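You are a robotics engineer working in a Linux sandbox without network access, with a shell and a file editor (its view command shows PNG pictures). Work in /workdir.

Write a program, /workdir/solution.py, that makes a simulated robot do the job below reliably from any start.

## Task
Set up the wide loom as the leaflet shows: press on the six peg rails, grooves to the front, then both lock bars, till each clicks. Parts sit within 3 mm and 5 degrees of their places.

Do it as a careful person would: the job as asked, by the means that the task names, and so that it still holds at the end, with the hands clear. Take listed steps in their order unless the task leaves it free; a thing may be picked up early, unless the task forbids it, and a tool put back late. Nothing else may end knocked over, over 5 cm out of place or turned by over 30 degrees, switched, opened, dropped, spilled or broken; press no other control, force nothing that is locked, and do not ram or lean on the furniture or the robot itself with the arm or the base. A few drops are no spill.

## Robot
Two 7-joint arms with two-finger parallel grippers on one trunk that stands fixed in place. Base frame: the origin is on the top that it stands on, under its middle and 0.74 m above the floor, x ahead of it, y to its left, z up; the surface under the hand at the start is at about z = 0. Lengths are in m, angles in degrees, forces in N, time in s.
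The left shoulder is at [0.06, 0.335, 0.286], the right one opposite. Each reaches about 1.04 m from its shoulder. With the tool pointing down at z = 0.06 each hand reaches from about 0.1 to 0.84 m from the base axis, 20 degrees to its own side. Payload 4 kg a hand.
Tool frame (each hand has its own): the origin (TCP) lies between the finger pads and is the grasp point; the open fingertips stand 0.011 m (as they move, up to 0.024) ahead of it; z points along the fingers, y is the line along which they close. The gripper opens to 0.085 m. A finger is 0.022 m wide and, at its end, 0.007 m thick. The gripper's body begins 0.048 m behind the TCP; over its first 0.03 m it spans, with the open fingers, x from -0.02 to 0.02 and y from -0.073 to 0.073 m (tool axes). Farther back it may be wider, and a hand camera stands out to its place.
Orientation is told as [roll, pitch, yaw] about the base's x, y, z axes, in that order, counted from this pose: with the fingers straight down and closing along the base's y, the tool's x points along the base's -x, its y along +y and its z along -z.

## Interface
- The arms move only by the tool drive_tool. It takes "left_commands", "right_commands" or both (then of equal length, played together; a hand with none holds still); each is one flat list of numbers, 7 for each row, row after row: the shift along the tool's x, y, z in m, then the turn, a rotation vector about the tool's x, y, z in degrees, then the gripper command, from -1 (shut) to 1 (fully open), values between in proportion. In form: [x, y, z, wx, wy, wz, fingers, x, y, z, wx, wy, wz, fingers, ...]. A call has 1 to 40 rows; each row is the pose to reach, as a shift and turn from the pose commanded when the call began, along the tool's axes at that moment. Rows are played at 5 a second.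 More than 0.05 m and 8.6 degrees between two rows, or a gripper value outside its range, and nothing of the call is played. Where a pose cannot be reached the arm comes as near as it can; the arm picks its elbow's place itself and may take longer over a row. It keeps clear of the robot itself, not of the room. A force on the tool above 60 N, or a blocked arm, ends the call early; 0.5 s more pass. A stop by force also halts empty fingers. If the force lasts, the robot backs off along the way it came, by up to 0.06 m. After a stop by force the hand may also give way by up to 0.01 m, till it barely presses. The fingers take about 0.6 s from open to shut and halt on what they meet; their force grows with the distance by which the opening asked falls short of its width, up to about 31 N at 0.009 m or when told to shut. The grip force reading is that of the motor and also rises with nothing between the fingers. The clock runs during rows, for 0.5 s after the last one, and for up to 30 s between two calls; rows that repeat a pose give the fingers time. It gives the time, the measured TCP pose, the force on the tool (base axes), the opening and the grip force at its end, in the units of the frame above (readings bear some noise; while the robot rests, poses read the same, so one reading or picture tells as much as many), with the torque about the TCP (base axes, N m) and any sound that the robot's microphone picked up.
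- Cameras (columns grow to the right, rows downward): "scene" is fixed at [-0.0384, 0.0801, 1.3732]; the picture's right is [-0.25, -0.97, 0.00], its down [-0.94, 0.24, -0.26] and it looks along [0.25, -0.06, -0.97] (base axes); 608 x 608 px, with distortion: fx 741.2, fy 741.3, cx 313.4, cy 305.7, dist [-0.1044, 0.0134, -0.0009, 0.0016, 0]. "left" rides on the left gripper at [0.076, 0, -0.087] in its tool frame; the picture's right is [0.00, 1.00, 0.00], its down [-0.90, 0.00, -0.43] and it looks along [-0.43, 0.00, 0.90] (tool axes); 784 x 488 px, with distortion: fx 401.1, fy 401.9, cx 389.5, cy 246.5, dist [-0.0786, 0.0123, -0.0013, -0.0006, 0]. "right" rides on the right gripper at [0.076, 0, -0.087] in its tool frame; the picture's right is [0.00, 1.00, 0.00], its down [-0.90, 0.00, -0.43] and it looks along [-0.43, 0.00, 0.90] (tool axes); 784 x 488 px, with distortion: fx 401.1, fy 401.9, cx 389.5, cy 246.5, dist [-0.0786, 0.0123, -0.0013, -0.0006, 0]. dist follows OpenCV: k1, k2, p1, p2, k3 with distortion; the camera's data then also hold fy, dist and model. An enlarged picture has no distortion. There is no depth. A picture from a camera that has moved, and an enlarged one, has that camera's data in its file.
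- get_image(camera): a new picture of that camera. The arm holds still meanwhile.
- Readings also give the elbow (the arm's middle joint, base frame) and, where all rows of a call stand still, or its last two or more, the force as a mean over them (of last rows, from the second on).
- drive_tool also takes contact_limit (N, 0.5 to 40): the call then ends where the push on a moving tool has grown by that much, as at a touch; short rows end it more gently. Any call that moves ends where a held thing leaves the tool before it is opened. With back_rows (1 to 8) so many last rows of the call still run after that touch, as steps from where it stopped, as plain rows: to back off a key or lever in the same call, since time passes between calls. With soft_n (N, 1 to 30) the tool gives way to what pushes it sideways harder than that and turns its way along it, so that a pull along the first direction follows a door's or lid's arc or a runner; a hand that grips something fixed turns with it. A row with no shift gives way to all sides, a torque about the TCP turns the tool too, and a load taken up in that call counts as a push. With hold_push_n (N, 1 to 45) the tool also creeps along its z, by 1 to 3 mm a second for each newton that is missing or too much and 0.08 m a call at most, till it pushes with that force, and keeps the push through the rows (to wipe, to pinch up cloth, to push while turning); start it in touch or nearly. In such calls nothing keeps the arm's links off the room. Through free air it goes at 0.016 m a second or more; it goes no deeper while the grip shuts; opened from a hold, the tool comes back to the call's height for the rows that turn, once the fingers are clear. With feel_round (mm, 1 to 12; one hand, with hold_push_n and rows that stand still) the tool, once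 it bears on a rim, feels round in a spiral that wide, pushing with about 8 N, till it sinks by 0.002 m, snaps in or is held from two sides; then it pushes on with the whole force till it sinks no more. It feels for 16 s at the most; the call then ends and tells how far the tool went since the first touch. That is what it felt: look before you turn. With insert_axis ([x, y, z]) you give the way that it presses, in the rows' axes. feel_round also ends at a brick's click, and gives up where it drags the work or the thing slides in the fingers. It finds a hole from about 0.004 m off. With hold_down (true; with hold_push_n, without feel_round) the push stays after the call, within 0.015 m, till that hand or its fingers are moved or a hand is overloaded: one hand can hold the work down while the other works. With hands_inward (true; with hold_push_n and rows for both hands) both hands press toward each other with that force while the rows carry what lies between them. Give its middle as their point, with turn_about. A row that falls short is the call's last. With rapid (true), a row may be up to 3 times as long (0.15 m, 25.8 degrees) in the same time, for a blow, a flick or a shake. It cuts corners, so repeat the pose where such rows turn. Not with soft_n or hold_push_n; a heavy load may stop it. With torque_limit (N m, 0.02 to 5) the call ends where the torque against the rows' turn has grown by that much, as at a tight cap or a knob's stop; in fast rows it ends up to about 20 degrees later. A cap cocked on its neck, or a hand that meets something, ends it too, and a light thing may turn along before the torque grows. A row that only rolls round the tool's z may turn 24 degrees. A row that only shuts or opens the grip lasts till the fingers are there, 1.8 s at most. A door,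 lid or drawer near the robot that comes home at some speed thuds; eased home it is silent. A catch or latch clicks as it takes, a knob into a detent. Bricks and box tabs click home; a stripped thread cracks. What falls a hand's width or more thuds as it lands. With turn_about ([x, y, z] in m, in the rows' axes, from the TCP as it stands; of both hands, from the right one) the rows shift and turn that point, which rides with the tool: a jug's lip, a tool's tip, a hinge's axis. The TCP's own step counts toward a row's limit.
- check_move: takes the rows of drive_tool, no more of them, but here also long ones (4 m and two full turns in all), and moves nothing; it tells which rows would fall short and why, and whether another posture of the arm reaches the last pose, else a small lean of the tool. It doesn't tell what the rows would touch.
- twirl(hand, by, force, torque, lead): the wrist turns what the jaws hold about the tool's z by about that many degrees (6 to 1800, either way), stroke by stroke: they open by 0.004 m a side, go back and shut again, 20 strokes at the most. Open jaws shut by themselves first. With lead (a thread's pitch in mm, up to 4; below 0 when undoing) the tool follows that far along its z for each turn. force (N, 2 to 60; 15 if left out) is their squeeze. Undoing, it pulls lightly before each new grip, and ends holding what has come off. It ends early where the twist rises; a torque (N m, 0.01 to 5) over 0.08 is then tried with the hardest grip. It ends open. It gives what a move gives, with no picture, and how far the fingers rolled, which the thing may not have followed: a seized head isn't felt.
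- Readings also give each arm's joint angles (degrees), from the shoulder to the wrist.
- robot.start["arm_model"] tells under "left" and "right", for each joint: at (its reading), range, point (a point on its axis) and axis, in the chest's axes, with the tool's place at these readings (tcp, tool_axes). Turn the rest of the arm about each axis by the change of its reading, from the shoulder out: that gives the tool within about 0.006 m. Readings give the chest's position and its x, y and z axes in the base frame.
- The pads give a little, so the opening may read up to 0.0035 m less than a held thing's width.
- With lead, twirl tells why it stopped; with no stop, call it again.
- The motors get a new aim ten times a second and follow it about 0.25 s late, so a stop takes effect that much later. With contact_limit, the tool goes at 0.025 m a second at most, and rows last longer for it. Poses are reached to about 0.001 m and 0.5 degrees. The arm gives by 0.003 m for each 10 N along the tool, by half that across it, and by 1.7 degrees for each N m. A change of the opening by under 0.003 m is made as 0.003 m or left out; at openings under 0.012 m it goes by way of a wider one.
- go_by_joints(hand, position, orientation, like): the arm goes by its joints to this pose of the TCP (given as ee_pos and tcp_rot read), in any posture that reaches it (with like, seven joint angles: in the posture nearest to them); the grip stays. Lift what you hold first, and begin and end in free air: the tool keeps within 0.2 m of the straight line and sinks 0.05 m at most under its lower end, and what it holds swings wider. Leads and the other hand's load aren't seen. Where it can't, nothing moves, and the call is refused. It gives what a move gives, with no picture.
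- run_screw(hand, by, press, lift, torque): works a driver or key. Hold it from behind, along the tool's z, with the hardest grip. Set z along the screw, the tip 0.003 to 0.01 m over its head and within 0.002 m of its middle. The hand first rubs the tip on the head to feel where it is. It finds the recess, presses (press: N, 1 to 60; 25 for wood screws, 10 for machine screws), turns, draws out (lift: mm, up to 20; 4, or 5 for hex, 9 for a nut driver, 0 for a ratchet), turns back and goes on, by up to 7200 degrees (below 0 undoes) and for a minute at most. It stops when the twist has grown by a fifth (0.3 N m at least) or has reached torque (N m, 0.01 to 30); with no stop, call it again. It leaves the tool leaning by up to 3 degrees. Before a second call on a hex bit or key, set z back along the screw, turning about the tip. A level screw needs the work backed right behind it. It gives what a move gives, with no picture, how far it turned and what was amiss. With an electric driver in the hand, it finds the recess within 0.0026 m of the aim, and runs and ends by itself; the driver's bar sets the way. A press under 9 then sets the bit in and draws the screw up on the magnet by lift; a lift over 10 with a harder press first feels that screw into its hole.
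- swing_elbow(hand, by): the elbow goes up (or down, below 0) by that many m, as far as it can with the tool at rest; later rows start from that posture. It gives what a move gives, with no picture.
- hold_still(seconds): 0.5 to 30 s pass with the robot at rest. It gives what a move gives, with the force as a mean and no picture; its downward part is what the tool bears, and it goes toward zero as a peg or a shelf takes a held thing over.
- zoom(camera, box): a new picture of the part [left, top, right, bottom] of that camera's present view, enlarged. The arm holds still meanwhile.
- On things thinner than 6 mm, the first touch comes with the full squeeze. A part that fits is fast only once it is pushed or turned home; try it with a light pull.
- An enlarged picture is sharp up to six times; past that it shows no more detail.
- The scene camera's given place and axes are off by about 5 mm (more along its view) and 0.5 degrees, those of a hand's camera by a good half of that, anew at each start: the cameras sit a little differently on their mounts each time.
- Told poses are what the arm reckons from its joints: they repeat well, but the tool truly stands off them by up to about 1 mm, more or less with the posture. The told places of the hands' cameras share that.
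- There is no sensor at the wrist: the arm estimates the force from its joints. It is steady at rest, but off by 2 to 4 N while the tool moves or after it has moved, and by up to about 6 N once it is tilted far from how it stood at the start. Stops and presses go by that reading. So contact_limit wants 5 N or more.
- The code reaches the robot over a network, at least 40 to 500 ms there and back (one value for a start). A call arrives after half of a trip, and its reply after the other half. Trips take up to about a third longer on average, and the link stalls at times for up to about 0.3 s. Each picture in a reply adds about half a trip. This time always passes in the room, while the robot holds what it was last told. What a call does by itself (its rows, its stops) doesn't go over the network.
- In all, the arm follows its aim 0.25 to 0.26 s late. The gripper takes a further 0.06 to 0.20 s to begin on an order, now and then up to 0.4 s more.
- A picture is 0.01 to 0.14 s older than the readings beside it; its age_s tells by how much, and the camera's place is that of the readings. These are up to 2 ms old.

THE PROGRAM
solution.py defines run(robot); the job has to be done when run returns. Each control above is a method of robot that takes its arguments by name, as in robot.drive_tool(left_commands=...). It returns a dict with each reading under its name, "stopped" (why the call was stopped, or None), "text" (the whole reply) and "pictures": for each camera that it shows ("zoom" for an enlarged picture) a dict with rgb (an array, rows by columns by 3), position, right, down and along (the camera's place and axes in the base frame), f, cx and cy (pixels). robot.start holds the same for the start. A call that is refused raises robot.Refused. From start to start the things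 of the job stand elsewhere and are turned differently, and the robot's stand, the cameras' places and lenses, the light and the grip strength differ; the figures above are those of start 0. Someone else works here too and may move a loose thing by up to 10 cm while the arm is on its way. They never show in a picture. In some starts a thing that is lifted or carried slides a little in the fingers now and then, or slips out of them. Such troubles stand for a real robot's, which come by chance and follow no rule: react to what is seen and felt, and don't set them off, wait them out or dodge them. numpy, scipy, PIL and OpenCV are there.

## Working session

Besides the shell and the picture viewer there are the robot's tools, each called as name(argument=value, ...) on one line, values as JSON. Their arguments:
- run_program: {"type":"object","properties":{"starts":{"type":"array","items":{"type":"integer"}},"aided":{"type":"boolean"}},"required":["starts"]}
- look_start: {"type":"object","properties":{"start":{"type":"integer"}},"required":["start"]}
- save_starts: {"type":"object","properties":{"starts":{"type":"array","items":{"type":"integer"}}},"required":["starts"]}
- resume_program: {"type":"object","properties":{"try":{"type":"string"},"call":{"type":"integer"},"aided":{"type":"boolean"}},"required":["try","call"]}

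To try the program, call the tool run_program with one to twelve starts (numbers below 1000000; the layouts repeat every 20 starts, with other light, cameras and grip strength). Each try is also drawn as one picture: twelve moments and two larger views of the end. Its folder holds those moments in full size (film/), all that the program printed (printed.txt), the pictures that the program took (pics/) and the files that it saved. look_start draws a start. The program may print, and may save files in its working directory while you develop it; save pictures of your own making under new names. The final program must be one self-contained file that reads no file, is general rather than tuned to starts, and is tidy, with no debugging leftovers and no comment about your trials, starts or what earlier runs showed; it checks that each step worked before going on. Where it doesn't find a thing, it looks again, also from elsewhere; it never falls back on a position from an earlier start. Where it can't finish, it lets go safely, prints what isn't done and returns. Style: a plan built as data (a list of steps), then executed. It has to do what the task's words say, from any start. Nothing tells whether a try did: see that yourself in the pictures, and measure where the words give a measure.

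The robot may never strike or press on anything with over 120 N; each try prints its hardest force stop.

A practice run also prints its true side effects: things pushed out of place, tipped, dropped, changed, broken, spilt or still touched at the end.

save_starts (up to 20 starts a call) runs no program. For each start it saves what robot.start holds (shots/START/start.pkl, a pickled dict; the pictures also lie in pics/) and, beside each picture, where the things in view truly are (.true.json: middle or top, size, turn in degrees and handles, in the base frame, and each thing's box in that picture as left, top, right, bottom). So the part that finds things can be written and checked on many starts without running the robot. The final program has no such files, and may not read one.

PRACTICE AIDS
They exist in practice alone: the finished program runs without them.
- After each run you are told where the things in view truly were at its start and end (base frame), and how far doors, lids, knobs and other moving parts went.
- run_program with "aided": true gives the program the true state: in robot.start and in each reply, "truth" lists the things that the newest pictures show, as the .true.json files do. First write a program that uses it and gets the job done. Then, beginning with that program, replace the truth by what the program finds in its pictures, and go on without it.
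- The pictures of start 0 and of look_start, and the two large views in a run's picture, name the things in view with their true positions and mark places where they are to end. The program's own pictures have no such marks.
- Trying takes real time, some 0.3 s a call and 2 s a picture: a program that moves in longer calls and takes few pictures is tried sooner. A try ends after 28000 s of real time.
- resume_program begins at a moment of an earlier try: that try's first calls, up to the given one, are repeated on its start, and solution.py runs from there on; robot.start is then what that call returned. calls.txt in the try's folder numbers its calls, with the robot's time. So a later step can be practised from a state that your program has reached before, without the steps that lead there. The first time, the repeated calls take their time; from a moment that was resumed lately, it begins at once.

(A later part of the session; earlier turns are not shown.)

View /workdir/v/sc2.png

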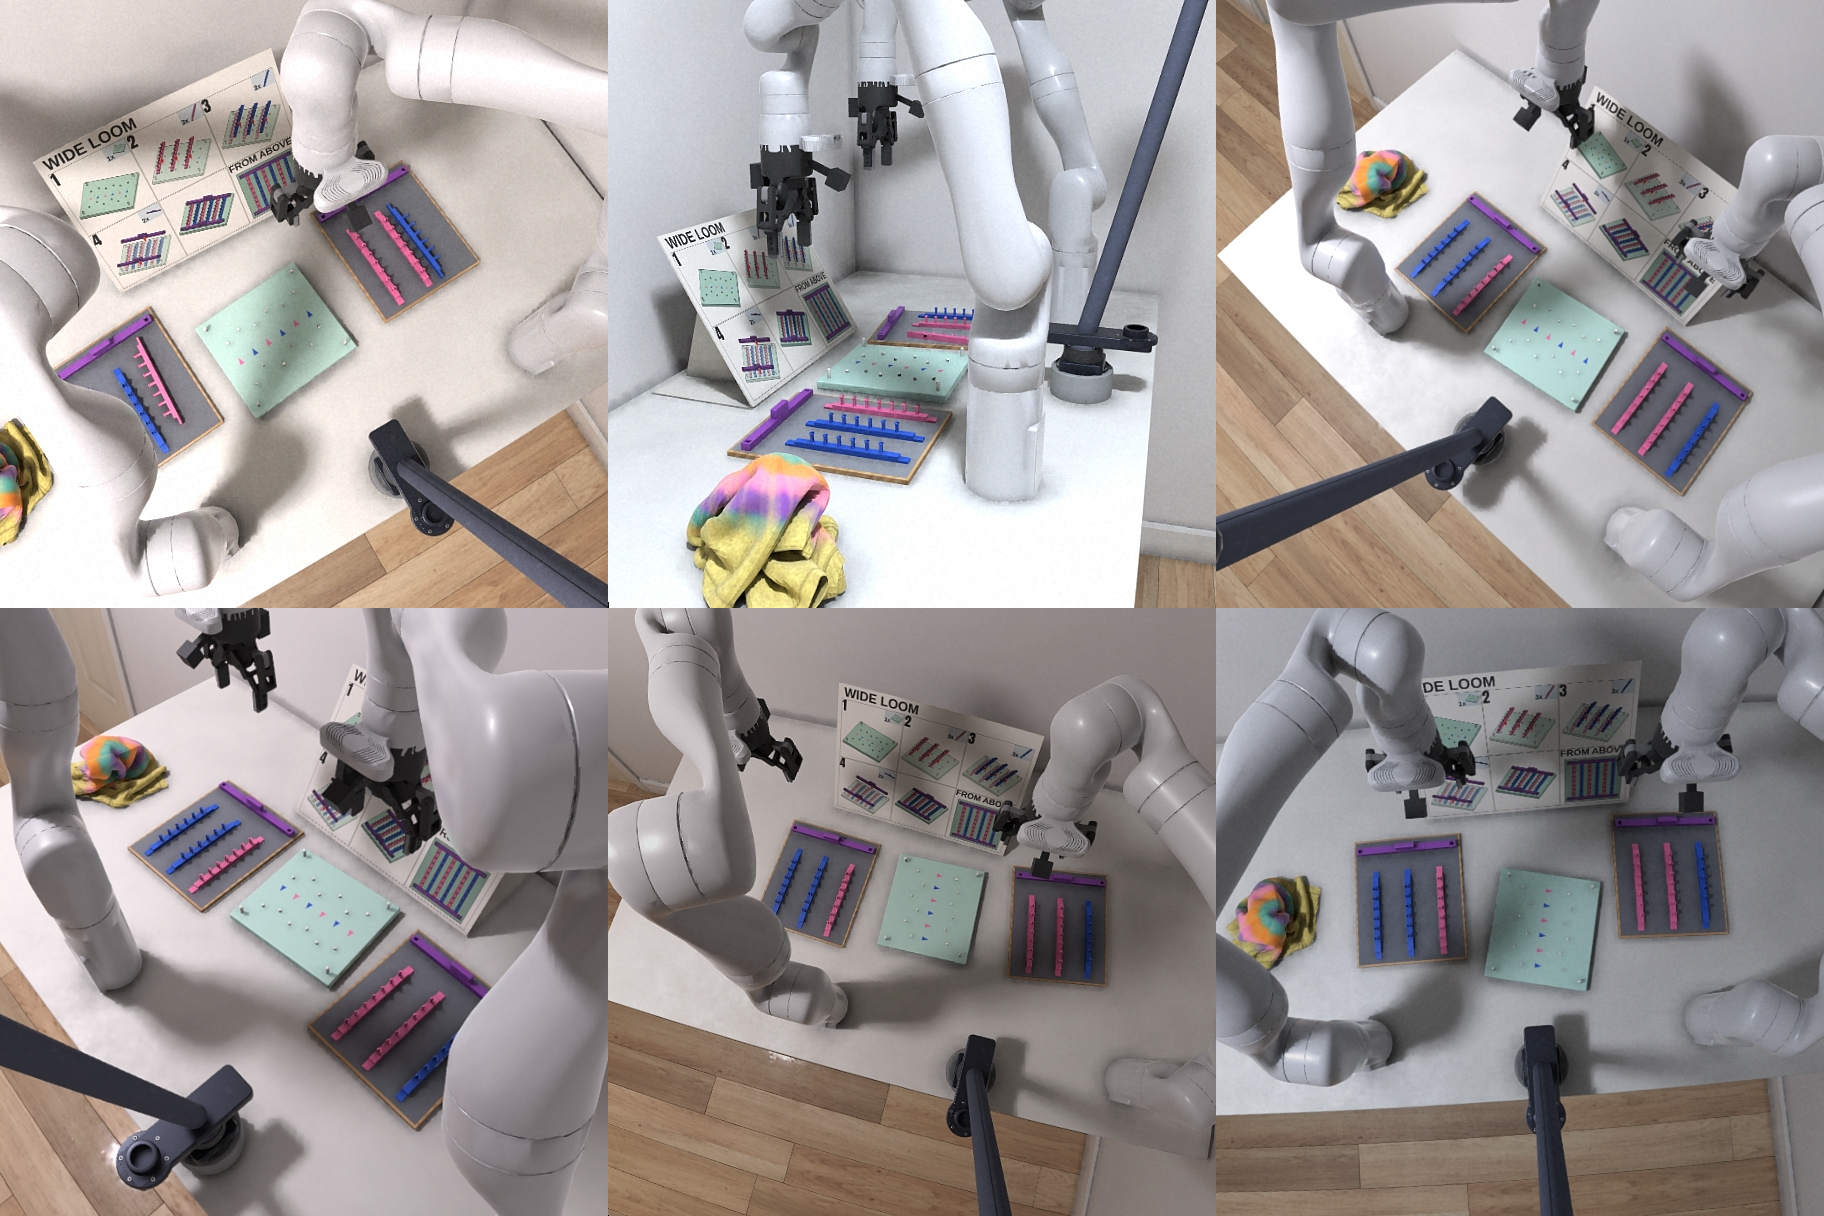

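```bash
cd /workdir; mkdir -p dev; cat > dev/base.py <<'EOF'
import numpy as np, cv2, pickle, time
from scipy.spatial.transform import Rotation as Rot
R0 = np.diag([-1.0, 1.0, -1.0])
def rpy(r, p, y):
    return Rot.from_euler('xyz', [r, p, y], degrees=True).as_matrix() @ R0
class Arm:
    def __init__(s, robot, name):
        s.robot, s.name = robot, name
        s.p = np.array(robot.start[name + '_ee_pos'], float)
        s.R = rpy(*robot.start[name + '_tcp_rot'])
        s.g = 1.0
    def rows(s, p, R, g, step=0.04, turn=8.0, hold=1):
        d = s.R.T @ (np.array(p) - s.p)
        w = Rot.from_matrix(s.R.T @ R).as_rotvec(degrees=True)
        n = int(max(1, np.ceil(np.linalg.norm(d) / step), np.ceil(np.linalg.norm(w) / turn)))
        rows = [list(d * k / n) + list(w * k / n) + [g] for k in range(1, n + 1)]
        rows += [rows[-1]] * hold
        return [float(v) for r in rows for v in r]
    def go(s, p, R=None, g=None, step=0.04, hold=1, **kw):
        R = s.R if R is None else R
        g = s.g if g is None else g
        r = s.robot.drive_tool(**{s.name + '_commands': s.rows(p, R, g, step, hold=hold)}, **kw)
        s.p, s.R, s.g = np.array(p, float), R, g
        print(s.name, 'go', np.round(p, 4), '->', r[s.name + '_ee_pos'], r[s.name + '_tcp_rot'], r['stopped'], r[s.name+'_ft_force'], r[s.name+'_gripper_width'])
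        return r
EOF
cat dev/base.py > solution.py; cat >> solution.py <<'EOF'
def run(robot):
    L, Rr = Arm(robot, 'left'), Arm(robot, 'right')
    S = {}
    def snap(a, tag):
        r = robot.get_image(camera=a.name); S[tag] = r; return r
    def zoom(a, tag, box):
        r = robot.zoom(camera=a.name, box=box); S[tag] = r; return r
    r = L.go([0.35, 0.30, 0.28], rpy(0, 0, 0))
    print(r['text']); print(list(r.keys()), list(r['pictures']))
    r = Rr.go([0.40, -0.05, 0.26], rpy(0, -25, 0))
    r = snap(Rr, 'leaf'); print(r['text'])
    for i, x in enumerate([130, 300, 470]):
        for j, y in enumerate([60, 220]):
            r = zoom(Rr, f'leaf{i}{j}', [x, y, x + 200, y + 190])
    print(r['text'], {k: (v if k != 'rgb' else v.shape) for k, v in r['pictures']['zoom'].items()})
    Rr.go([0.286, -0.018, 0.15], rpy(0, 0, 0))
    snap(Rr, 'plate')
    Rr.go([0.33, -0.28, 0.12], rpy(0, 0, 0))
    snap(Rr, 'rails')
    Rr.go([0.33, -0.28, 0.08], rpy(0, 0, 0))
    snap(Rr, 'rails2')
    pickle.dump(S, open('S.pkl', 'wb'))
EOF
```

```text
(no output)
```

run_program(starts=[0], aided=true)

```text
start 0: the program ran to its end; ended at 13 s after 15 calls; force stops 0; side effects: none; picture: runs/002_start0/film.png
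truly, at the start (base frame, m): wide loom plate middle [0.286, -0.018, 0.017], turned -95.0 degrees; pink peg rail middle [0.308, 0.177, 0.019], turned -93.0 degrees; blue peg rail middle [0.316, 0.307, 0.019], turned -93.0 degrees; pink peg rail middle [0.33, -0.293, 0.014], turned -100.0 degrees; blue peg rail middle [0.312, 0.242, 0.019], turned -93.0 degrees; pink peg rail middle [0.33, -0.215, 0.019], turned -91.0 degrees; blue peg rail middle [0.327, -0.345, 0.019], turned -91.0 degrees; purple lock bar middle [0.445, 0.234, 0.021], turned -93.0 degrees; purple lock bar middle [0.462, -0.283, 0.021], turned -91.0 degrees; wide loom leaflet middle [0.606, -0.05, 0.133], turned -91.0 degrees; right rail board middle [0.357, -0.281, 0.004], turned -91.0 degrees; left rail board middle [0.34, 0.24, 0.004], turned -93.0 degrees
truly, at the end (base frame, m): wide loom plate middle [0.286, -0.018, 0.017], turned -95.0 degrees; pink peg rail middle [0.308, 0.177, 0.019], turned -93.0 degrees; blue peg rail middle [0.316, 0.307, 0.019], turned -93.0 degrees; pink peg rail middle [0.33, -0.293, 0.014], turned -100.0 degrees; blue peg rail middle [0.312, 0.242, 0.019], turned -93.0 degrees; pink peg rail middle [0.33, -0.215, 0.019], turned -91.0 degrees; blue peg rail middle [0.327, -0.345, 0.019], turned -91.0 degrees; purple lock bar middle [0.445, 0.234, 0.021], turned -93.0 degrees; purple lock bar middle [0.462, -0.283, 0.021], turned -91.0 degrees; right rail board middle [0.357, -0.281, 0.004], turned -91.0 degrees; left rail board middle [0.34, 0.24, 0.004], turned -93.0 degrees; yellow tie-dyed t-shirt middle [0.306, 0.521, 0.034], its own corners (two of the hem, then the upper outer ends) [[0.385, 0.529, 0.002], [0.314, 0.518, 0.001], [0.257, 0.619, 0.001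], [0.36, 0.445, 0.001]], the middle of its top edge [0.218, 0.545, 0.008], 20% lying open; wide loom leaflet middle [0.606, -0.05, 0.133], turned -91.0 degrees
left go [0.35 0.3  0.28] -> [0.3501, 0.2995, 0.2805] [0.0, -0.1, 0.0] None [0.1, -0.5, 0.3] 0.0851
clock: 2.1
left_ee_pos: [0.3501, 0.2995, 0.2805]
left_tcp_rot: [0.0, -0.1, 0.0]
left_ft_force: [0.1, -0.5, 0.3]
left_ft_torque: [0.24, -0.2, 0.0]
left_gripper_width: 0.0851
left_finger_force: 0.2
left_joint angles: [-41.3, 1.6, -47.5, 110.8, 1.2, 68.1, 173.4]
left_elbow: [0.06, 0.3401, 0.7069]
right_ee_pos: [0.4865, -0.2418, 0.271]
right_tcp_rot: [0.0, -0.1, 0.0]
right_ft_force: [0.4, -0.4, 0.3]
right_ft_torque: [0.07, 0.07, 0.04]
right_gripper_width: 0.0851
right_finger_force: 0.0
right_joint angles: [-25.6, 30.1, -58.8, 88.5, 26.3, 76.2, 143.9]
right_elbow: [0.2429, -0.427, 0.6531]
left joints allow a turn about the tool's z of: [0.0, -340.0]
chest position: [-0.0001, -0.0, 0.2858]
chest axes: [[1.0, 0.0001, 0.0], [-0.0001, 1.0, 0.0], [0.0, 0.0, 1.0]]
['stopped', 'text', 'clock', 'left_ee_pos', 'left_tcp_rot', 'left_ft_force', 'left_ft_torque', 'left_gripper_width', 'left_finger_force', 'left_joint angles', 'left_elbow', 'right_ee_pos', 'right_tcp_rot', 'right_ft_force', 'right_ft_torque', 'right_gripper_width', 'right_finger_force', 'right_joint angles', 'right_elbow', "left joints allow a turn about the tool's z of", 'chest position', 'chest axes', 'truth', 'pictures'] []
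right go [ 0.4  -0.05  0.26] -> [0.3997, -0.0494, 0.2598] [-0.1, -25.0, 0.3] None [-0.4, 0.6, -1.2] 0.0851
taken
2.44 times; it has an f, cx and cy of its own {'position': array([ 0.2944, -0.051 ,  0.3057]), 'right': array([-6.1e-03,  1.0e+00, -4.0e-04]), 'down': array([0.6366, 0.0042, 0.7713]), 'along': array([ 0.7713,  0.0044, -0.6366]), 'f': 979.8, 'cx': -68.8, 'cy': 66.3, 'age_s': 0.038, 'rgb': (488, 784, 3)}
right go [ 0.286 -0.018  0.15 ] -> [0.2857, -0.0181, 0.1501] [-0.2, -0.2, 0.0] None [0.5, 0.0, -0.5] 0.0851
right go [ 0.33 -0.28  0.12] -> [0.3299, -0.2802, 0.1202] [-0.1, -0.2, -0.1] None [-0.4, 0.8, -0.1] 0.0851
right go [ 0.33 -0.28  0.08] -> [0.3297, -0.2799, 0.0803] [-0.1, 0.0, 0.0] None [0.5, 0.5, -0.3] 0.0851
```

```bash
cd /workdir; ls -R runs/002_start0; cat runs/002_start0/calls.txt | cut -c1-200
```

```text
runs/002_start0:
S.pkl
calls.txt
film
film.png
pics
printed.txt
solution.py

runs/002_start0/film:
00_0s.png
01_0s.png
02_5s.png
03_5s.png
04_5s.png
05_5s.png
06_11s.png
07_11s.png
08_11s.png
09_11s.png
10_13s.png
11_13s.png

runs/002_start0/pics:
000_left.json
000_left.png
000_right.json
000_right.png
000_scene.json
000_scene.png
003_right.json
003_right.png
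004_zoom.json
004_zoom.png
005_zoom.json
005_zoom.png
007_zoom.json
007_zoom.png
008_zoom.json
008_zoom.png
009_zoom.json
009_zoom.png
010_zoom.json
010_zoom.png
012_right.json
012_right.png
015_right.json
015_right.png
017_right.json
017_right.png
1 2.1 s drive_tool
2 4.2 s drive_tool
3 4.4 s get_image
4 4.7 s zoom
5 5.0 s zoom
6 5.3 s zoom
7 5.6 s zoom
8 6.0 s zoom
9 6.3 s zoom
10 8.3 s drive_tool
11 8.5 s get_image
12 10.9 s drive_tool
13 11.1 s get_image
14 12.3 s drive_tool
15 12.6 s get_image
```

View /workdir/runs/002_start0/film.png

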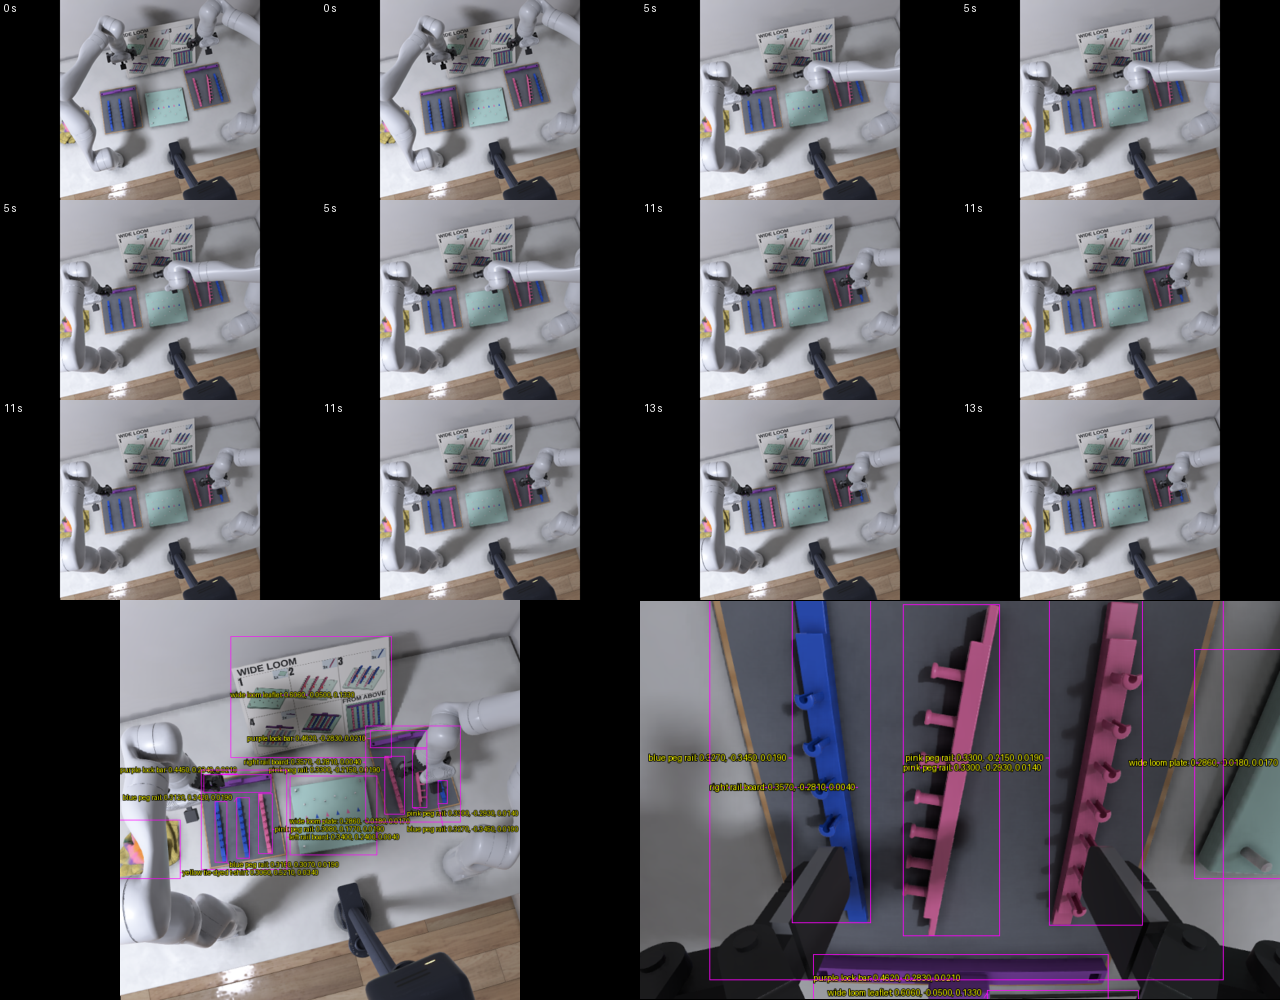

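```bash
cd /workdir; python3 -c "
import pickle,numpy as np,cv2
S=pickle.load(open('runs/002_start0/S.pkl','rb'))
g=[[S[f'leaf{i}{j}']['pictures']['zoom']['rgb'] for i in range(3)] for j in range(2)]
cv2.imwrite('v/leaf.png',np.vstack([np.hstack([x[:,130:660] for x in r]) for r in g])[::-1,::-1,::-1])
for k in ['leaf','plate','rails','rails2']:
    cv2.imwrite(f'v/{k}_.png',cv2.resize(S[k]['pictures']['right']['rgb'][::-1,::-1,::-1],None,fx=2,fy=2,interpolation=cv2.INTER_CUBIC))
print(S['plate']['truth'])
"
```

```text
[{'name': 'wide loom plate', 'centre': [0.286, -0.018, 0.017], 'size': [0.22, 0.2, 0.033], 'yaw': -95.0, 'tilt': 0, 'foot_top_z': [0.0, 0.033]}, {'name': 'pink peg rail', 'centre': [0.308, 0.177, 0.019], 'size': [0.012, 0.178, 0.023], 'yaw': -93.0, 'tilt': 0, 'foot_top_z': [0.008, 0.031]}, {'name': 'blue peg rail', 'centre': [0.316, 0.307, 0.019], 'size': [0.012, 0.178, 0.023], 'yaw': -93.0, 'tilt': 0, 'foot_top_z': [0.008, 0.031]}, {'name': 'pink peg rail', 'centre': [0.33, -0.293, 0.014], 'size': [0.012, 0.178, 0.023], 'yaw': -100.0, 'tilt': 90, 'foot_top_z': [0.008, 0.02]}, {'name': 'blue peg rail', 'centre': [0.312, 0.242, 0.019], 'size': [0.012, 0.178, 0.023], 'yaw': -93.0, 'tilt': 0, 'foot_top_z': [0.008, 0.031]}, {'name': 'pink peg rail', 'centre': [0.33, -0.215, 0.019], 'size': [0.012, 0.178, 0.023], 'yaw': -91.0, 'tilt': 0, 'foot_top_z': [0.008, 0.031]}, {'name': 'blue peg rail', 'centre': [0.327, -0.345, 0.019], 'size': [0.012, 0.178, 0.023], 'yaw': -91.0, 'tilt': 0, 'foot_top_z': [0.008, 0.031]}, {'name': 'purple lock bar', 'centre': [0.445, 0.234, 0.021], 'size': [0.204, 0.014, 0.026], 'yaw': -93.0, 'tilt': 0, 'foot_top_z': [0.008, 0.034]}, {'name': 'purple lock bar', 'centre': [0.462, -0.283, 0.021], 'size': [0.204, 0.014, 0.026], 'yaw': -91.0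, 'tilt': 0, 'foot_top_z': [0.008, 0.034]}, {'name': 'left rail board', 'centre': [0.34, 0.24, 0.004], 'size': [0.22, 0.26, 0.008], 'yaw': -93.0, 'tilt': 0, 'foot_top_z': [0.0, 0.008]}, {'name': 'right rail board', 'centre': [0.357, -0.281, 0.004], 'size': [0.22, 0.26, 0.008], 'yaw': -91.0, 'tilt': 0, 'foot_top_z': [0.0, 0.008]}, {'name': 'wide loom leaflet', 'centre': [0.606, -0.05, 0.133], 'size': [0.42, 0.193, 0.265], 'yaw': -91.0, 'tilt': 0, 'foot_top_z': [0.0, 0.265]}, {'name': 'yellow tie-dyed t-shirt', 'centre': [0.306, 0.521, 0.034], 'corners': [[0.21, 0.579, 0.036], [0.376, 0.423, 0.004], [0.405, 0.467, 0.007], [0.256, 0.635, 0.011]], 'top_z': 0.117, 'own_corners': [[0.385, 0.529, 0.002], [0.314, 0.518, 0.001], [0.257, 0.619, 0.001], [0.36, 0.445, 0.001]], 'lies_open': 0.2, 'neck': [0.218, 0.545, 0.008]}]
```

View /workdir/v/leaf_.png

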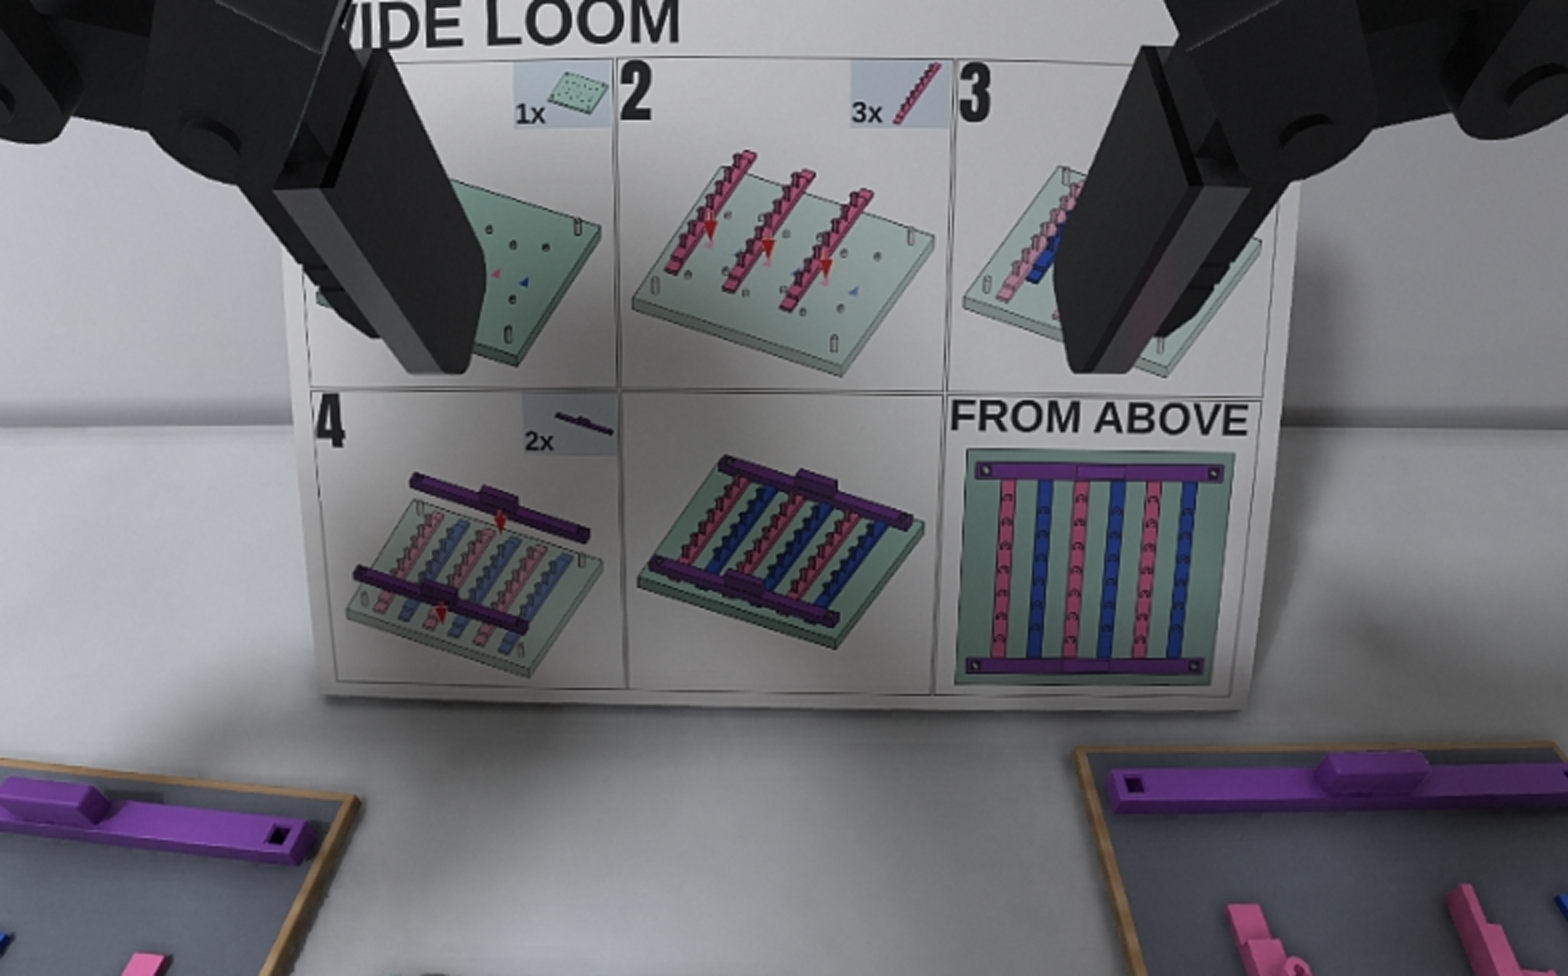

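View /workdir/v/leaf.png

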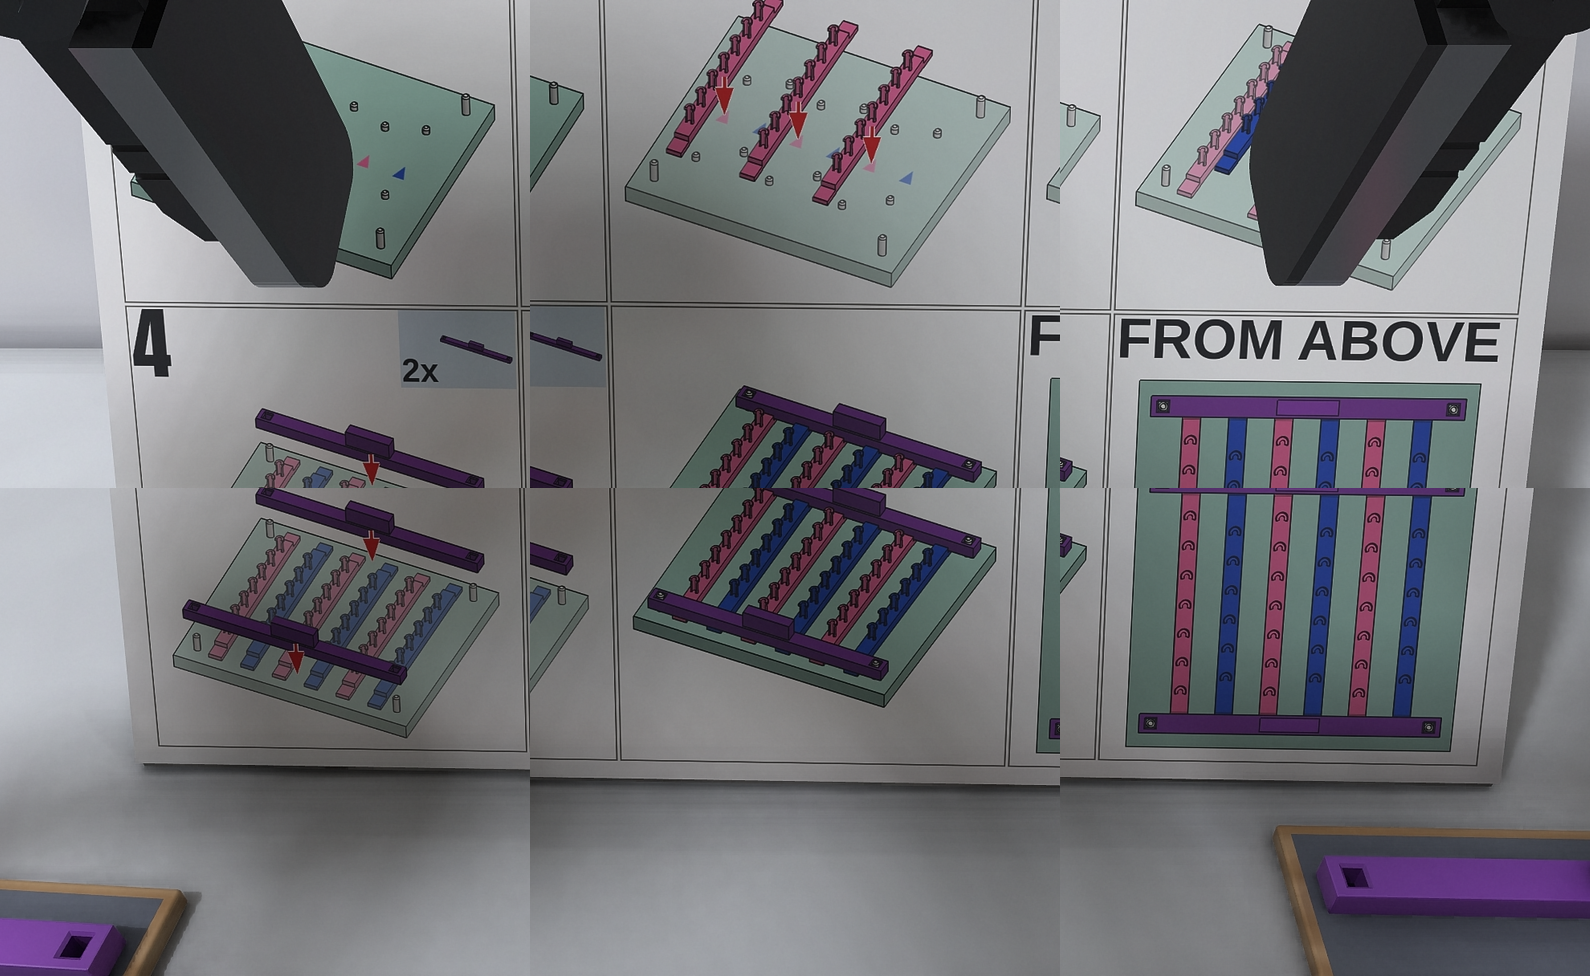

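View /workdir/v/plate_.png

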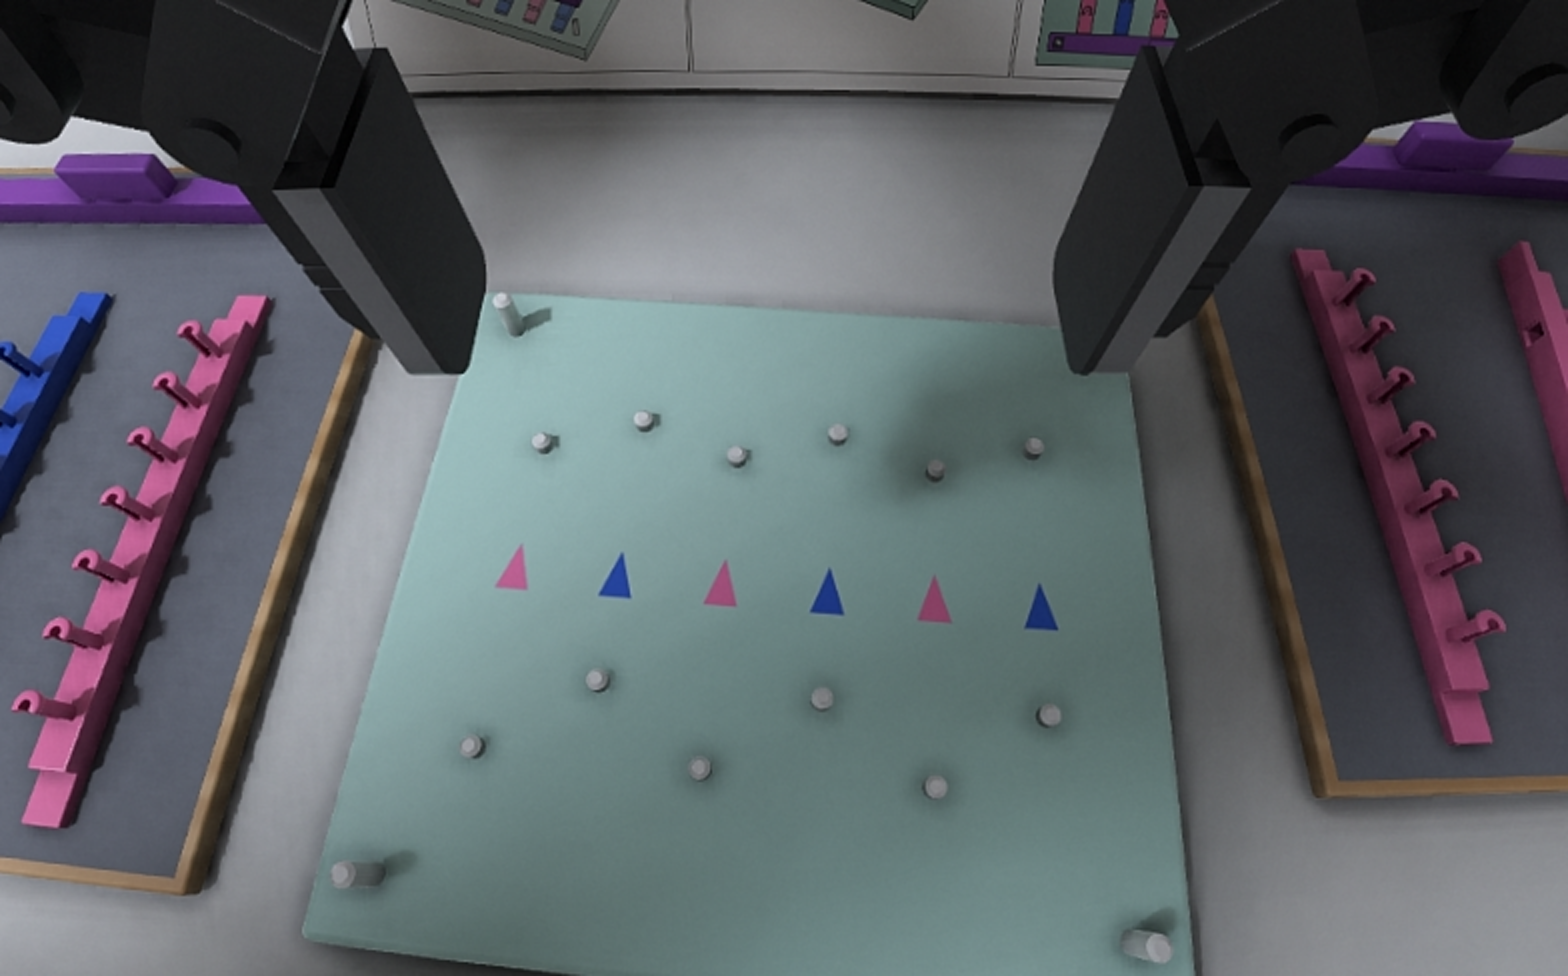

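View /workdir/v/rails2_.png

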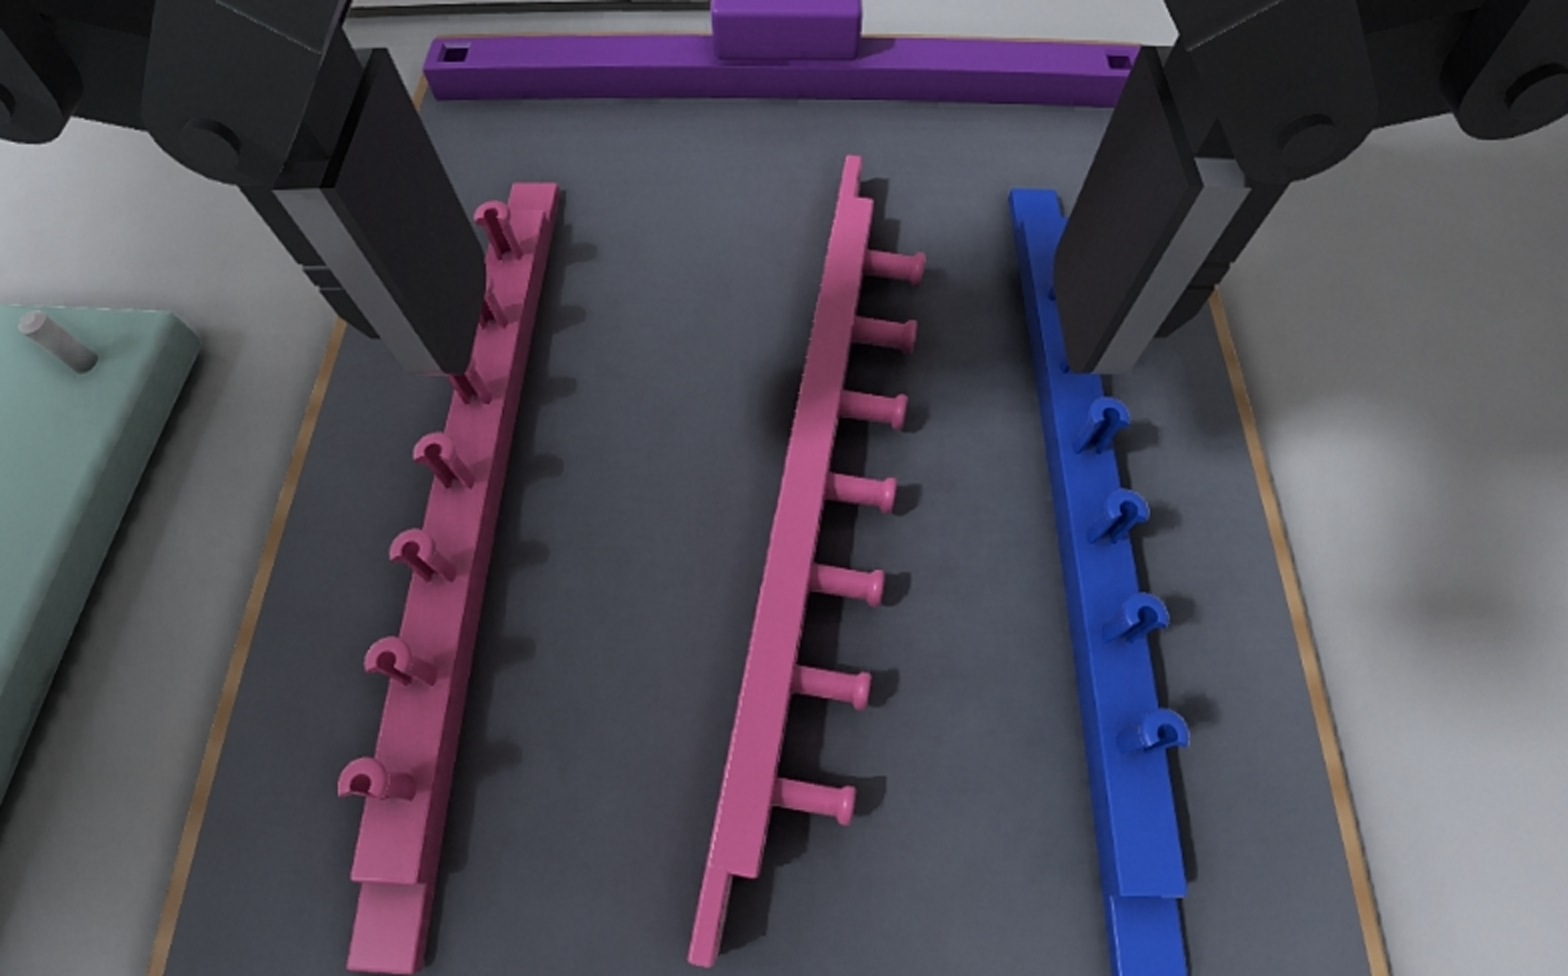

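```bash
cd /workdir; cat dev/base.py > solution.py; cat >> solution.py <<'EOF'
def run(robot):
    L, Rr = Arm(robot, 'left'), Arm(robot, 'right')
    S = {}
    def snap(a, tag, r0):
        r = robot.get_image(camera=a.name); r['move'] = {k: v for k, v in r0.items() if k != 'truth'}; S[tag] = r; return r
    def zoom(a, tag, box):
        r = robot.zoom(camera=a.name, box=box); S[tag] = r; return r
    L.go([0.38, 0.36, 0.28], rpy(0, 0, 30))
    c = np.array([0.286, -0.018, 0.0])
    for i, (yaw, z, pitch) in enumerate([(0, 0.16, 0), (0, 0.11, 0), (45, 0.15, 0), (90, 0.14, 0), (135, 0.15, 0), (180, 0.14, 0), (90, 0.12, 15), (0, 0.15, 20)]):
        R = rpy(0, pitch, yaw)
        r = Rr.go(c + [0, 0, z] - 0.01 * R[:, 0], R, hold=3)
        snap(Rr, f'plate{i}', r)
    r = Rr.go([0.33, -0.215, 0.12], rpy(0, 0, 45), hold=3)
    r = Rr.go([0.33, -0.215, 0.09], rpy(0, 0, 90), hold=3); snap(Rr, 'railA', r)
    r = Rr.go([0.33, -0.30, 0.075], rpy(0, 0, 90), hold=3); snap(Rr, 'railB', r)
    r = Rr.go([0.33, -0.39, 0.075], rpy(0, 0, 90), hold=3); snap(Rr, 'railC', r)
    r = Rr.go([0.462, -0.27, 0.10], rpy(0, 0, 90), hold=3); snap(Rr, 'barA', r)
    r = Rr.go([0.44, -0.283, 0.10], rpy(0, 0, 0), hold=3); snap(Rr, 'barB', r)
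    r = Rr.go([0.35, -0.293, 0.10], rpy(0, 0, 0), hold=3); snap(Rr, 'railD', r)
    r = Rr.go([0.33, -0.26, 0.10], rpy(0, 0, -45), hold=3); snap(Rr, 'railE', r)
    print(r['text'])
    pickle.dump(S, open('S.pkl', 'wb'))
EOF
cat > dev/kin.py <<'EOF'
import numpy as np, pickle
from scipy.spatial.transform import Rotation as Rot
s=pickle.load(open('/workdir/shots/0/start.pkl','rb'))
for side in ['left','right']:
    m=s['arm_model'][side]
    P=np.array(m['point']);A=np.array(m['axis']);at=np.array(m['at'])
    # zero configuration
    P0=P.copy();A0=A.copy();tcp=np.array(m['tcp']);T=np.array(m['tool_axes'])
    for i in range(7):
        R=Rot.from_rotvec(A0[i]/np.linalg.norm(A0[i])*np.radians(-at[i])).as_matrix()
        o=P0[i].copy()
        P0[i+1:]=(P0[i+1:]-o)@R.T+o;A0[i+1:]=A0[i+1:]@R.T;tcp=R@(tcp-o)+o;T=T@R.T
    print(side,np.round(P0,4),np.round(A0,3),tcp,np.round(T,3),sep='\n')
EOF
python3 dev/kin.py
```

```text
left
[[ 0.06    0.33   -0.1283]
 [ 0.06    0.3354 -0.    ]
 [ 0.0599  0.3418  0.2104]
 [ 0.06    0.3354  0.4207]
 [ 0.06    0.3291  0.6292]
 [ 0.06    0.3289  0.7351]
 [ 0.06    0.3287  0.9025]]
[[ 0.  0. -1.]
 [-0.  1.  0.]
 [-0. -0.  1.]
 [ 0.  1. -0.]
 [ 0.  0.  1.]
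 [-0.  1. -0.]
 [ 0.  0.  1.]]
[0.06000506 0.3286753  1.04458525]
[[-1. -0.  0.]
 [ 0. -1.  0.]
 [ 0.  0.  1.]]
right
[[ 0.06   -0.33   -0.1283]
 [ 0.06   -0.3353  0.    ]
 [ 0.06   -0.3418  0.2105]
 [ 0.0601 -0.3354  0.4208]
 [ 0.0601 -0.329   0.6292]
 [ 0.0601 -0.3288  0.7351]
 [ 0.0601 -0.3287  0.9025]]
[[ 0.  0.  1.]
 [ 0.  1.  0.]
 [-0.  0. -1.]
 [ 0.  1. -0.]
 [-0. -0. -1.]
 [ 0.  1. -0.]
 [-0. -0. -1.]]
[ 0.06003362 -0.32872716  1.0445841 ]
[[-1.  0.  0.]
 [-0. -1. -0.]
 [ 0.  0.  1.]]
```

run_program(starts=[0])

```text
start 0: the program ran to its end; ended at 44 s after 32 calls; force stops 0; side effects: none; picture: runs/003_start0/film.png
truly, at the start (base frame, m): wide loom plate middle [0.286, -0.018, 0.017], turned -95.0 degrees; pink peg rail middle [0.308, 0.177, 0.019], turned -93.0 degrees; blue peg rail middle [0.316, 0.307, 0.019], turned -93.0 degrees; pink peg rail middle [0.33, -0.293, 0.014], turned -100.0 degrees; blue peg rail middle [0.312, 0.242, 0.019], turned -93.0 degrees; pink peg rail middle [0.33, -0.215, 0.019], turned -91.0 degrees; blue peg rail middle [0.327, -0.345, 0.019], turned -91.0 degrees; purple lock bar middle [0.445, 0.234, 0.021], turned -93.0 degrees; purple lock bar middle [0.462, -0.283, 0.021], turned -91.0 degrees; wide loom leaflet middle [0.606, -0.05, 0.133], turned -91.0 degrees; right rail board middle [0.357, -0.281, 0.004], turned -91.0 degrees; left rail board middle [0.34, 0.24, 0.004], turned -93.0 degrees
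truly, at the end (base frame, m): wide loom plate middle [0.286, -0.018, 0.017], turned -95.0 degrees; pink peg rail middle [0.308, 0.177, 0.019], turned -93.0 degrees; blue peg rail middle [0.316, 0.307, 0.019], turned -93.0 degrees; pink peg rail middle [0.33, -0.293, 0.014], turned -100.0 degrees; blue peg rail middle [0.312, 0.242, 0.019], turned -93.0 degrees; pink peg rail middle [0.33, -0.215, 0.019], turned -91.0 degrees; blue peg rail middle [0.327, -0.345, 0.019], turned -91.0 degrees; purple lock bar middle [0.445, 0.234, 0.021], turned -93.0 degrees; purple lock bar middle [0.462, -0.283, 0.021], turned -91.0 degrees; right rail board middle [0.357, -0.281, 0.004], turned -91.0 degrees; left rail board middle [0.34, 0.24, 0.004], turned -93.0 degrees; yellow tie-dyed t-shirt middle [0.306, 0.521, 0.034], its own corners (two of the hem, then the upper outer ends) [[0.385, 0.529, 0.002], [0.314, 0.518, 0.001], [0.257, 0.619, 0.001], [0.36, 0.445, 0.001]], the middle of its top edge [0.218, 0.545, 0.008], 20% lying open; wide loom leaflet middle [0.606, -0.05, 0.133], turned -91.0 degrees
0.6, -0.6, -0.7] 0.0851
right go [ 0.296 -0.018  0.11 ] -> [0.2955, -0.0177, 0.1096] [0.0, -0.1, 0.0] None [1.0, -0.4, -0.2] 0.0851
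right go [ 0.2931 -0.0109  0.15  ] -> [0.2932, -0.0105, 0.1496] [0.0, -0.3, 44.8] None [-0.5, 0.1, -0.2] 0.0851
right go [ 0.286 -0.008  0.14 ] -> [0.2861, -0.0076, 0.1404] [0.1, 0.0, 90.1] None [0.3, 0.6, -0.8] 0.0851
right go [ 0.2789 -0.0109  0.15  ] -> [0.2789, -0.0105, 0.1478] [0.0, 0.0, 127.0] None [0.8, 0.9, 0.4] 0.0851
right go [ 0.276 -0.018  0.14 ] -> [0.2778, -0.0113, 0.1478] [0.0, 0.1, 127.5] None [0.8, 0.0, 1.3] 0.0851
right go [ 0.286  -0.0083  0.1174] -> [0.2918, -0.0132, 0.1256] [0.0, 14.7, 37.7] None [0.3, 0.1, 0.9] 0.0851
right go [ 0.2954 -0.018   0.1466] -> [0.29, -0.0267, 0.1546] [0.0, 20.1, -52.4] None [1.0, 1.1, 0.4] 0.0851
right go [ 0.33  -0.215  0.12 ] -> [0.1547, -0.1744, 0.1268] [0.0, -0.4, -7.4] None [0.6, 1.1, -0.5] 0.0851
right go [ 0.33  -0.215  0.09 ] -> [0.1553, -0.1725, 0.1211] [-0.2, 0.2, 4.1] None [0.5, -0.8, -0.4] 0.0851
right go [ 0.33  -0.3    0.075] -> [0.1526, -0.1719, 0.1212] [-0.2, 0.1, 4.0] None [-0.1, -1.0, 0.3] 0.0851
right go [ 0.33  -0.39   0.075] -> [0.1479, -0.1717, 0.1221] [-0.6, 0.2, 4.0] None [-0.1, 0.3, 0.1] 0.0851
right go [ 0.462 -0.27   0.1  ] -> [0.2768, -0.2951, 0.148] [-0.7, 0.3, 4.0] None [0.6, -0.2, -0.2] 0.0851
right go [ 0.44  -0.283  0.1  ] -> [0.2622, -0.2736, 0.1476] [-0.3, -0.6, -85.9] None [0.5, -0.7, -0.1] 0.0851
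right go [ 0.35  -0.293  0.1  ] -> [0.246, -0.1848, 0.1472] [-0.2, -0.5, -86.0] None [-0.4, -0.7, 0.8] 0.0851
right go [ 0.33 -0.26  0.1 ] -> [0.278, -0.1624, 0.1463] [0.3, -0.6, -131.2] None [-0.6, -0.9, 0.0] 0.0851
clock: 43.7
left_ee_pos: [0.3801, 0.3591, 0.2801]
left_tcp_rot: [0.0, 0.2, 29.9]
left_ft_force: [0.4, -0.8, 0.8]
left_mean force: [0.38, -0.84, 0.82]
left_ft_torque: [0.37, -0.07, -0.03]
left_gripper_width: 0.0851
left_finger_force: 0.0
left_joint angles: [-39.9, 6.3, -37.8, 106.5, 4.1, 68.7, 150.9]
left_elbow: [0.0879, 0.3621, 0.7042]
right_ee_pos: [0.278, -0.1624, 0.1463]
right_tcp_rot: [0.3, -0.6, -131.2]
right_ft_force: [-0.6, -0.9, 0.0]
right_mean force: [-0.43, -0.86, 0.14]
right_ft_torque: [0.08, -0.11, -0.04]
right_gripper_width: 0.0851
right_finger_force: 0.1
right_joint angles: [-3.1, 17.2, -49.4, 128.7, 20.0, 42.3, -11.3]
right_elbow: [0.179, -0.344, 0.6892]
right joints allow a turn about the tool's z of: [190.0, -260.0]
chest position: [-0.0001, -0.0, 0.2858]
chest axes: [[1.0, 0.0, 0.0], [0.0, 1.0, 0.0], [0.0, 0.0, 1.0]]
```

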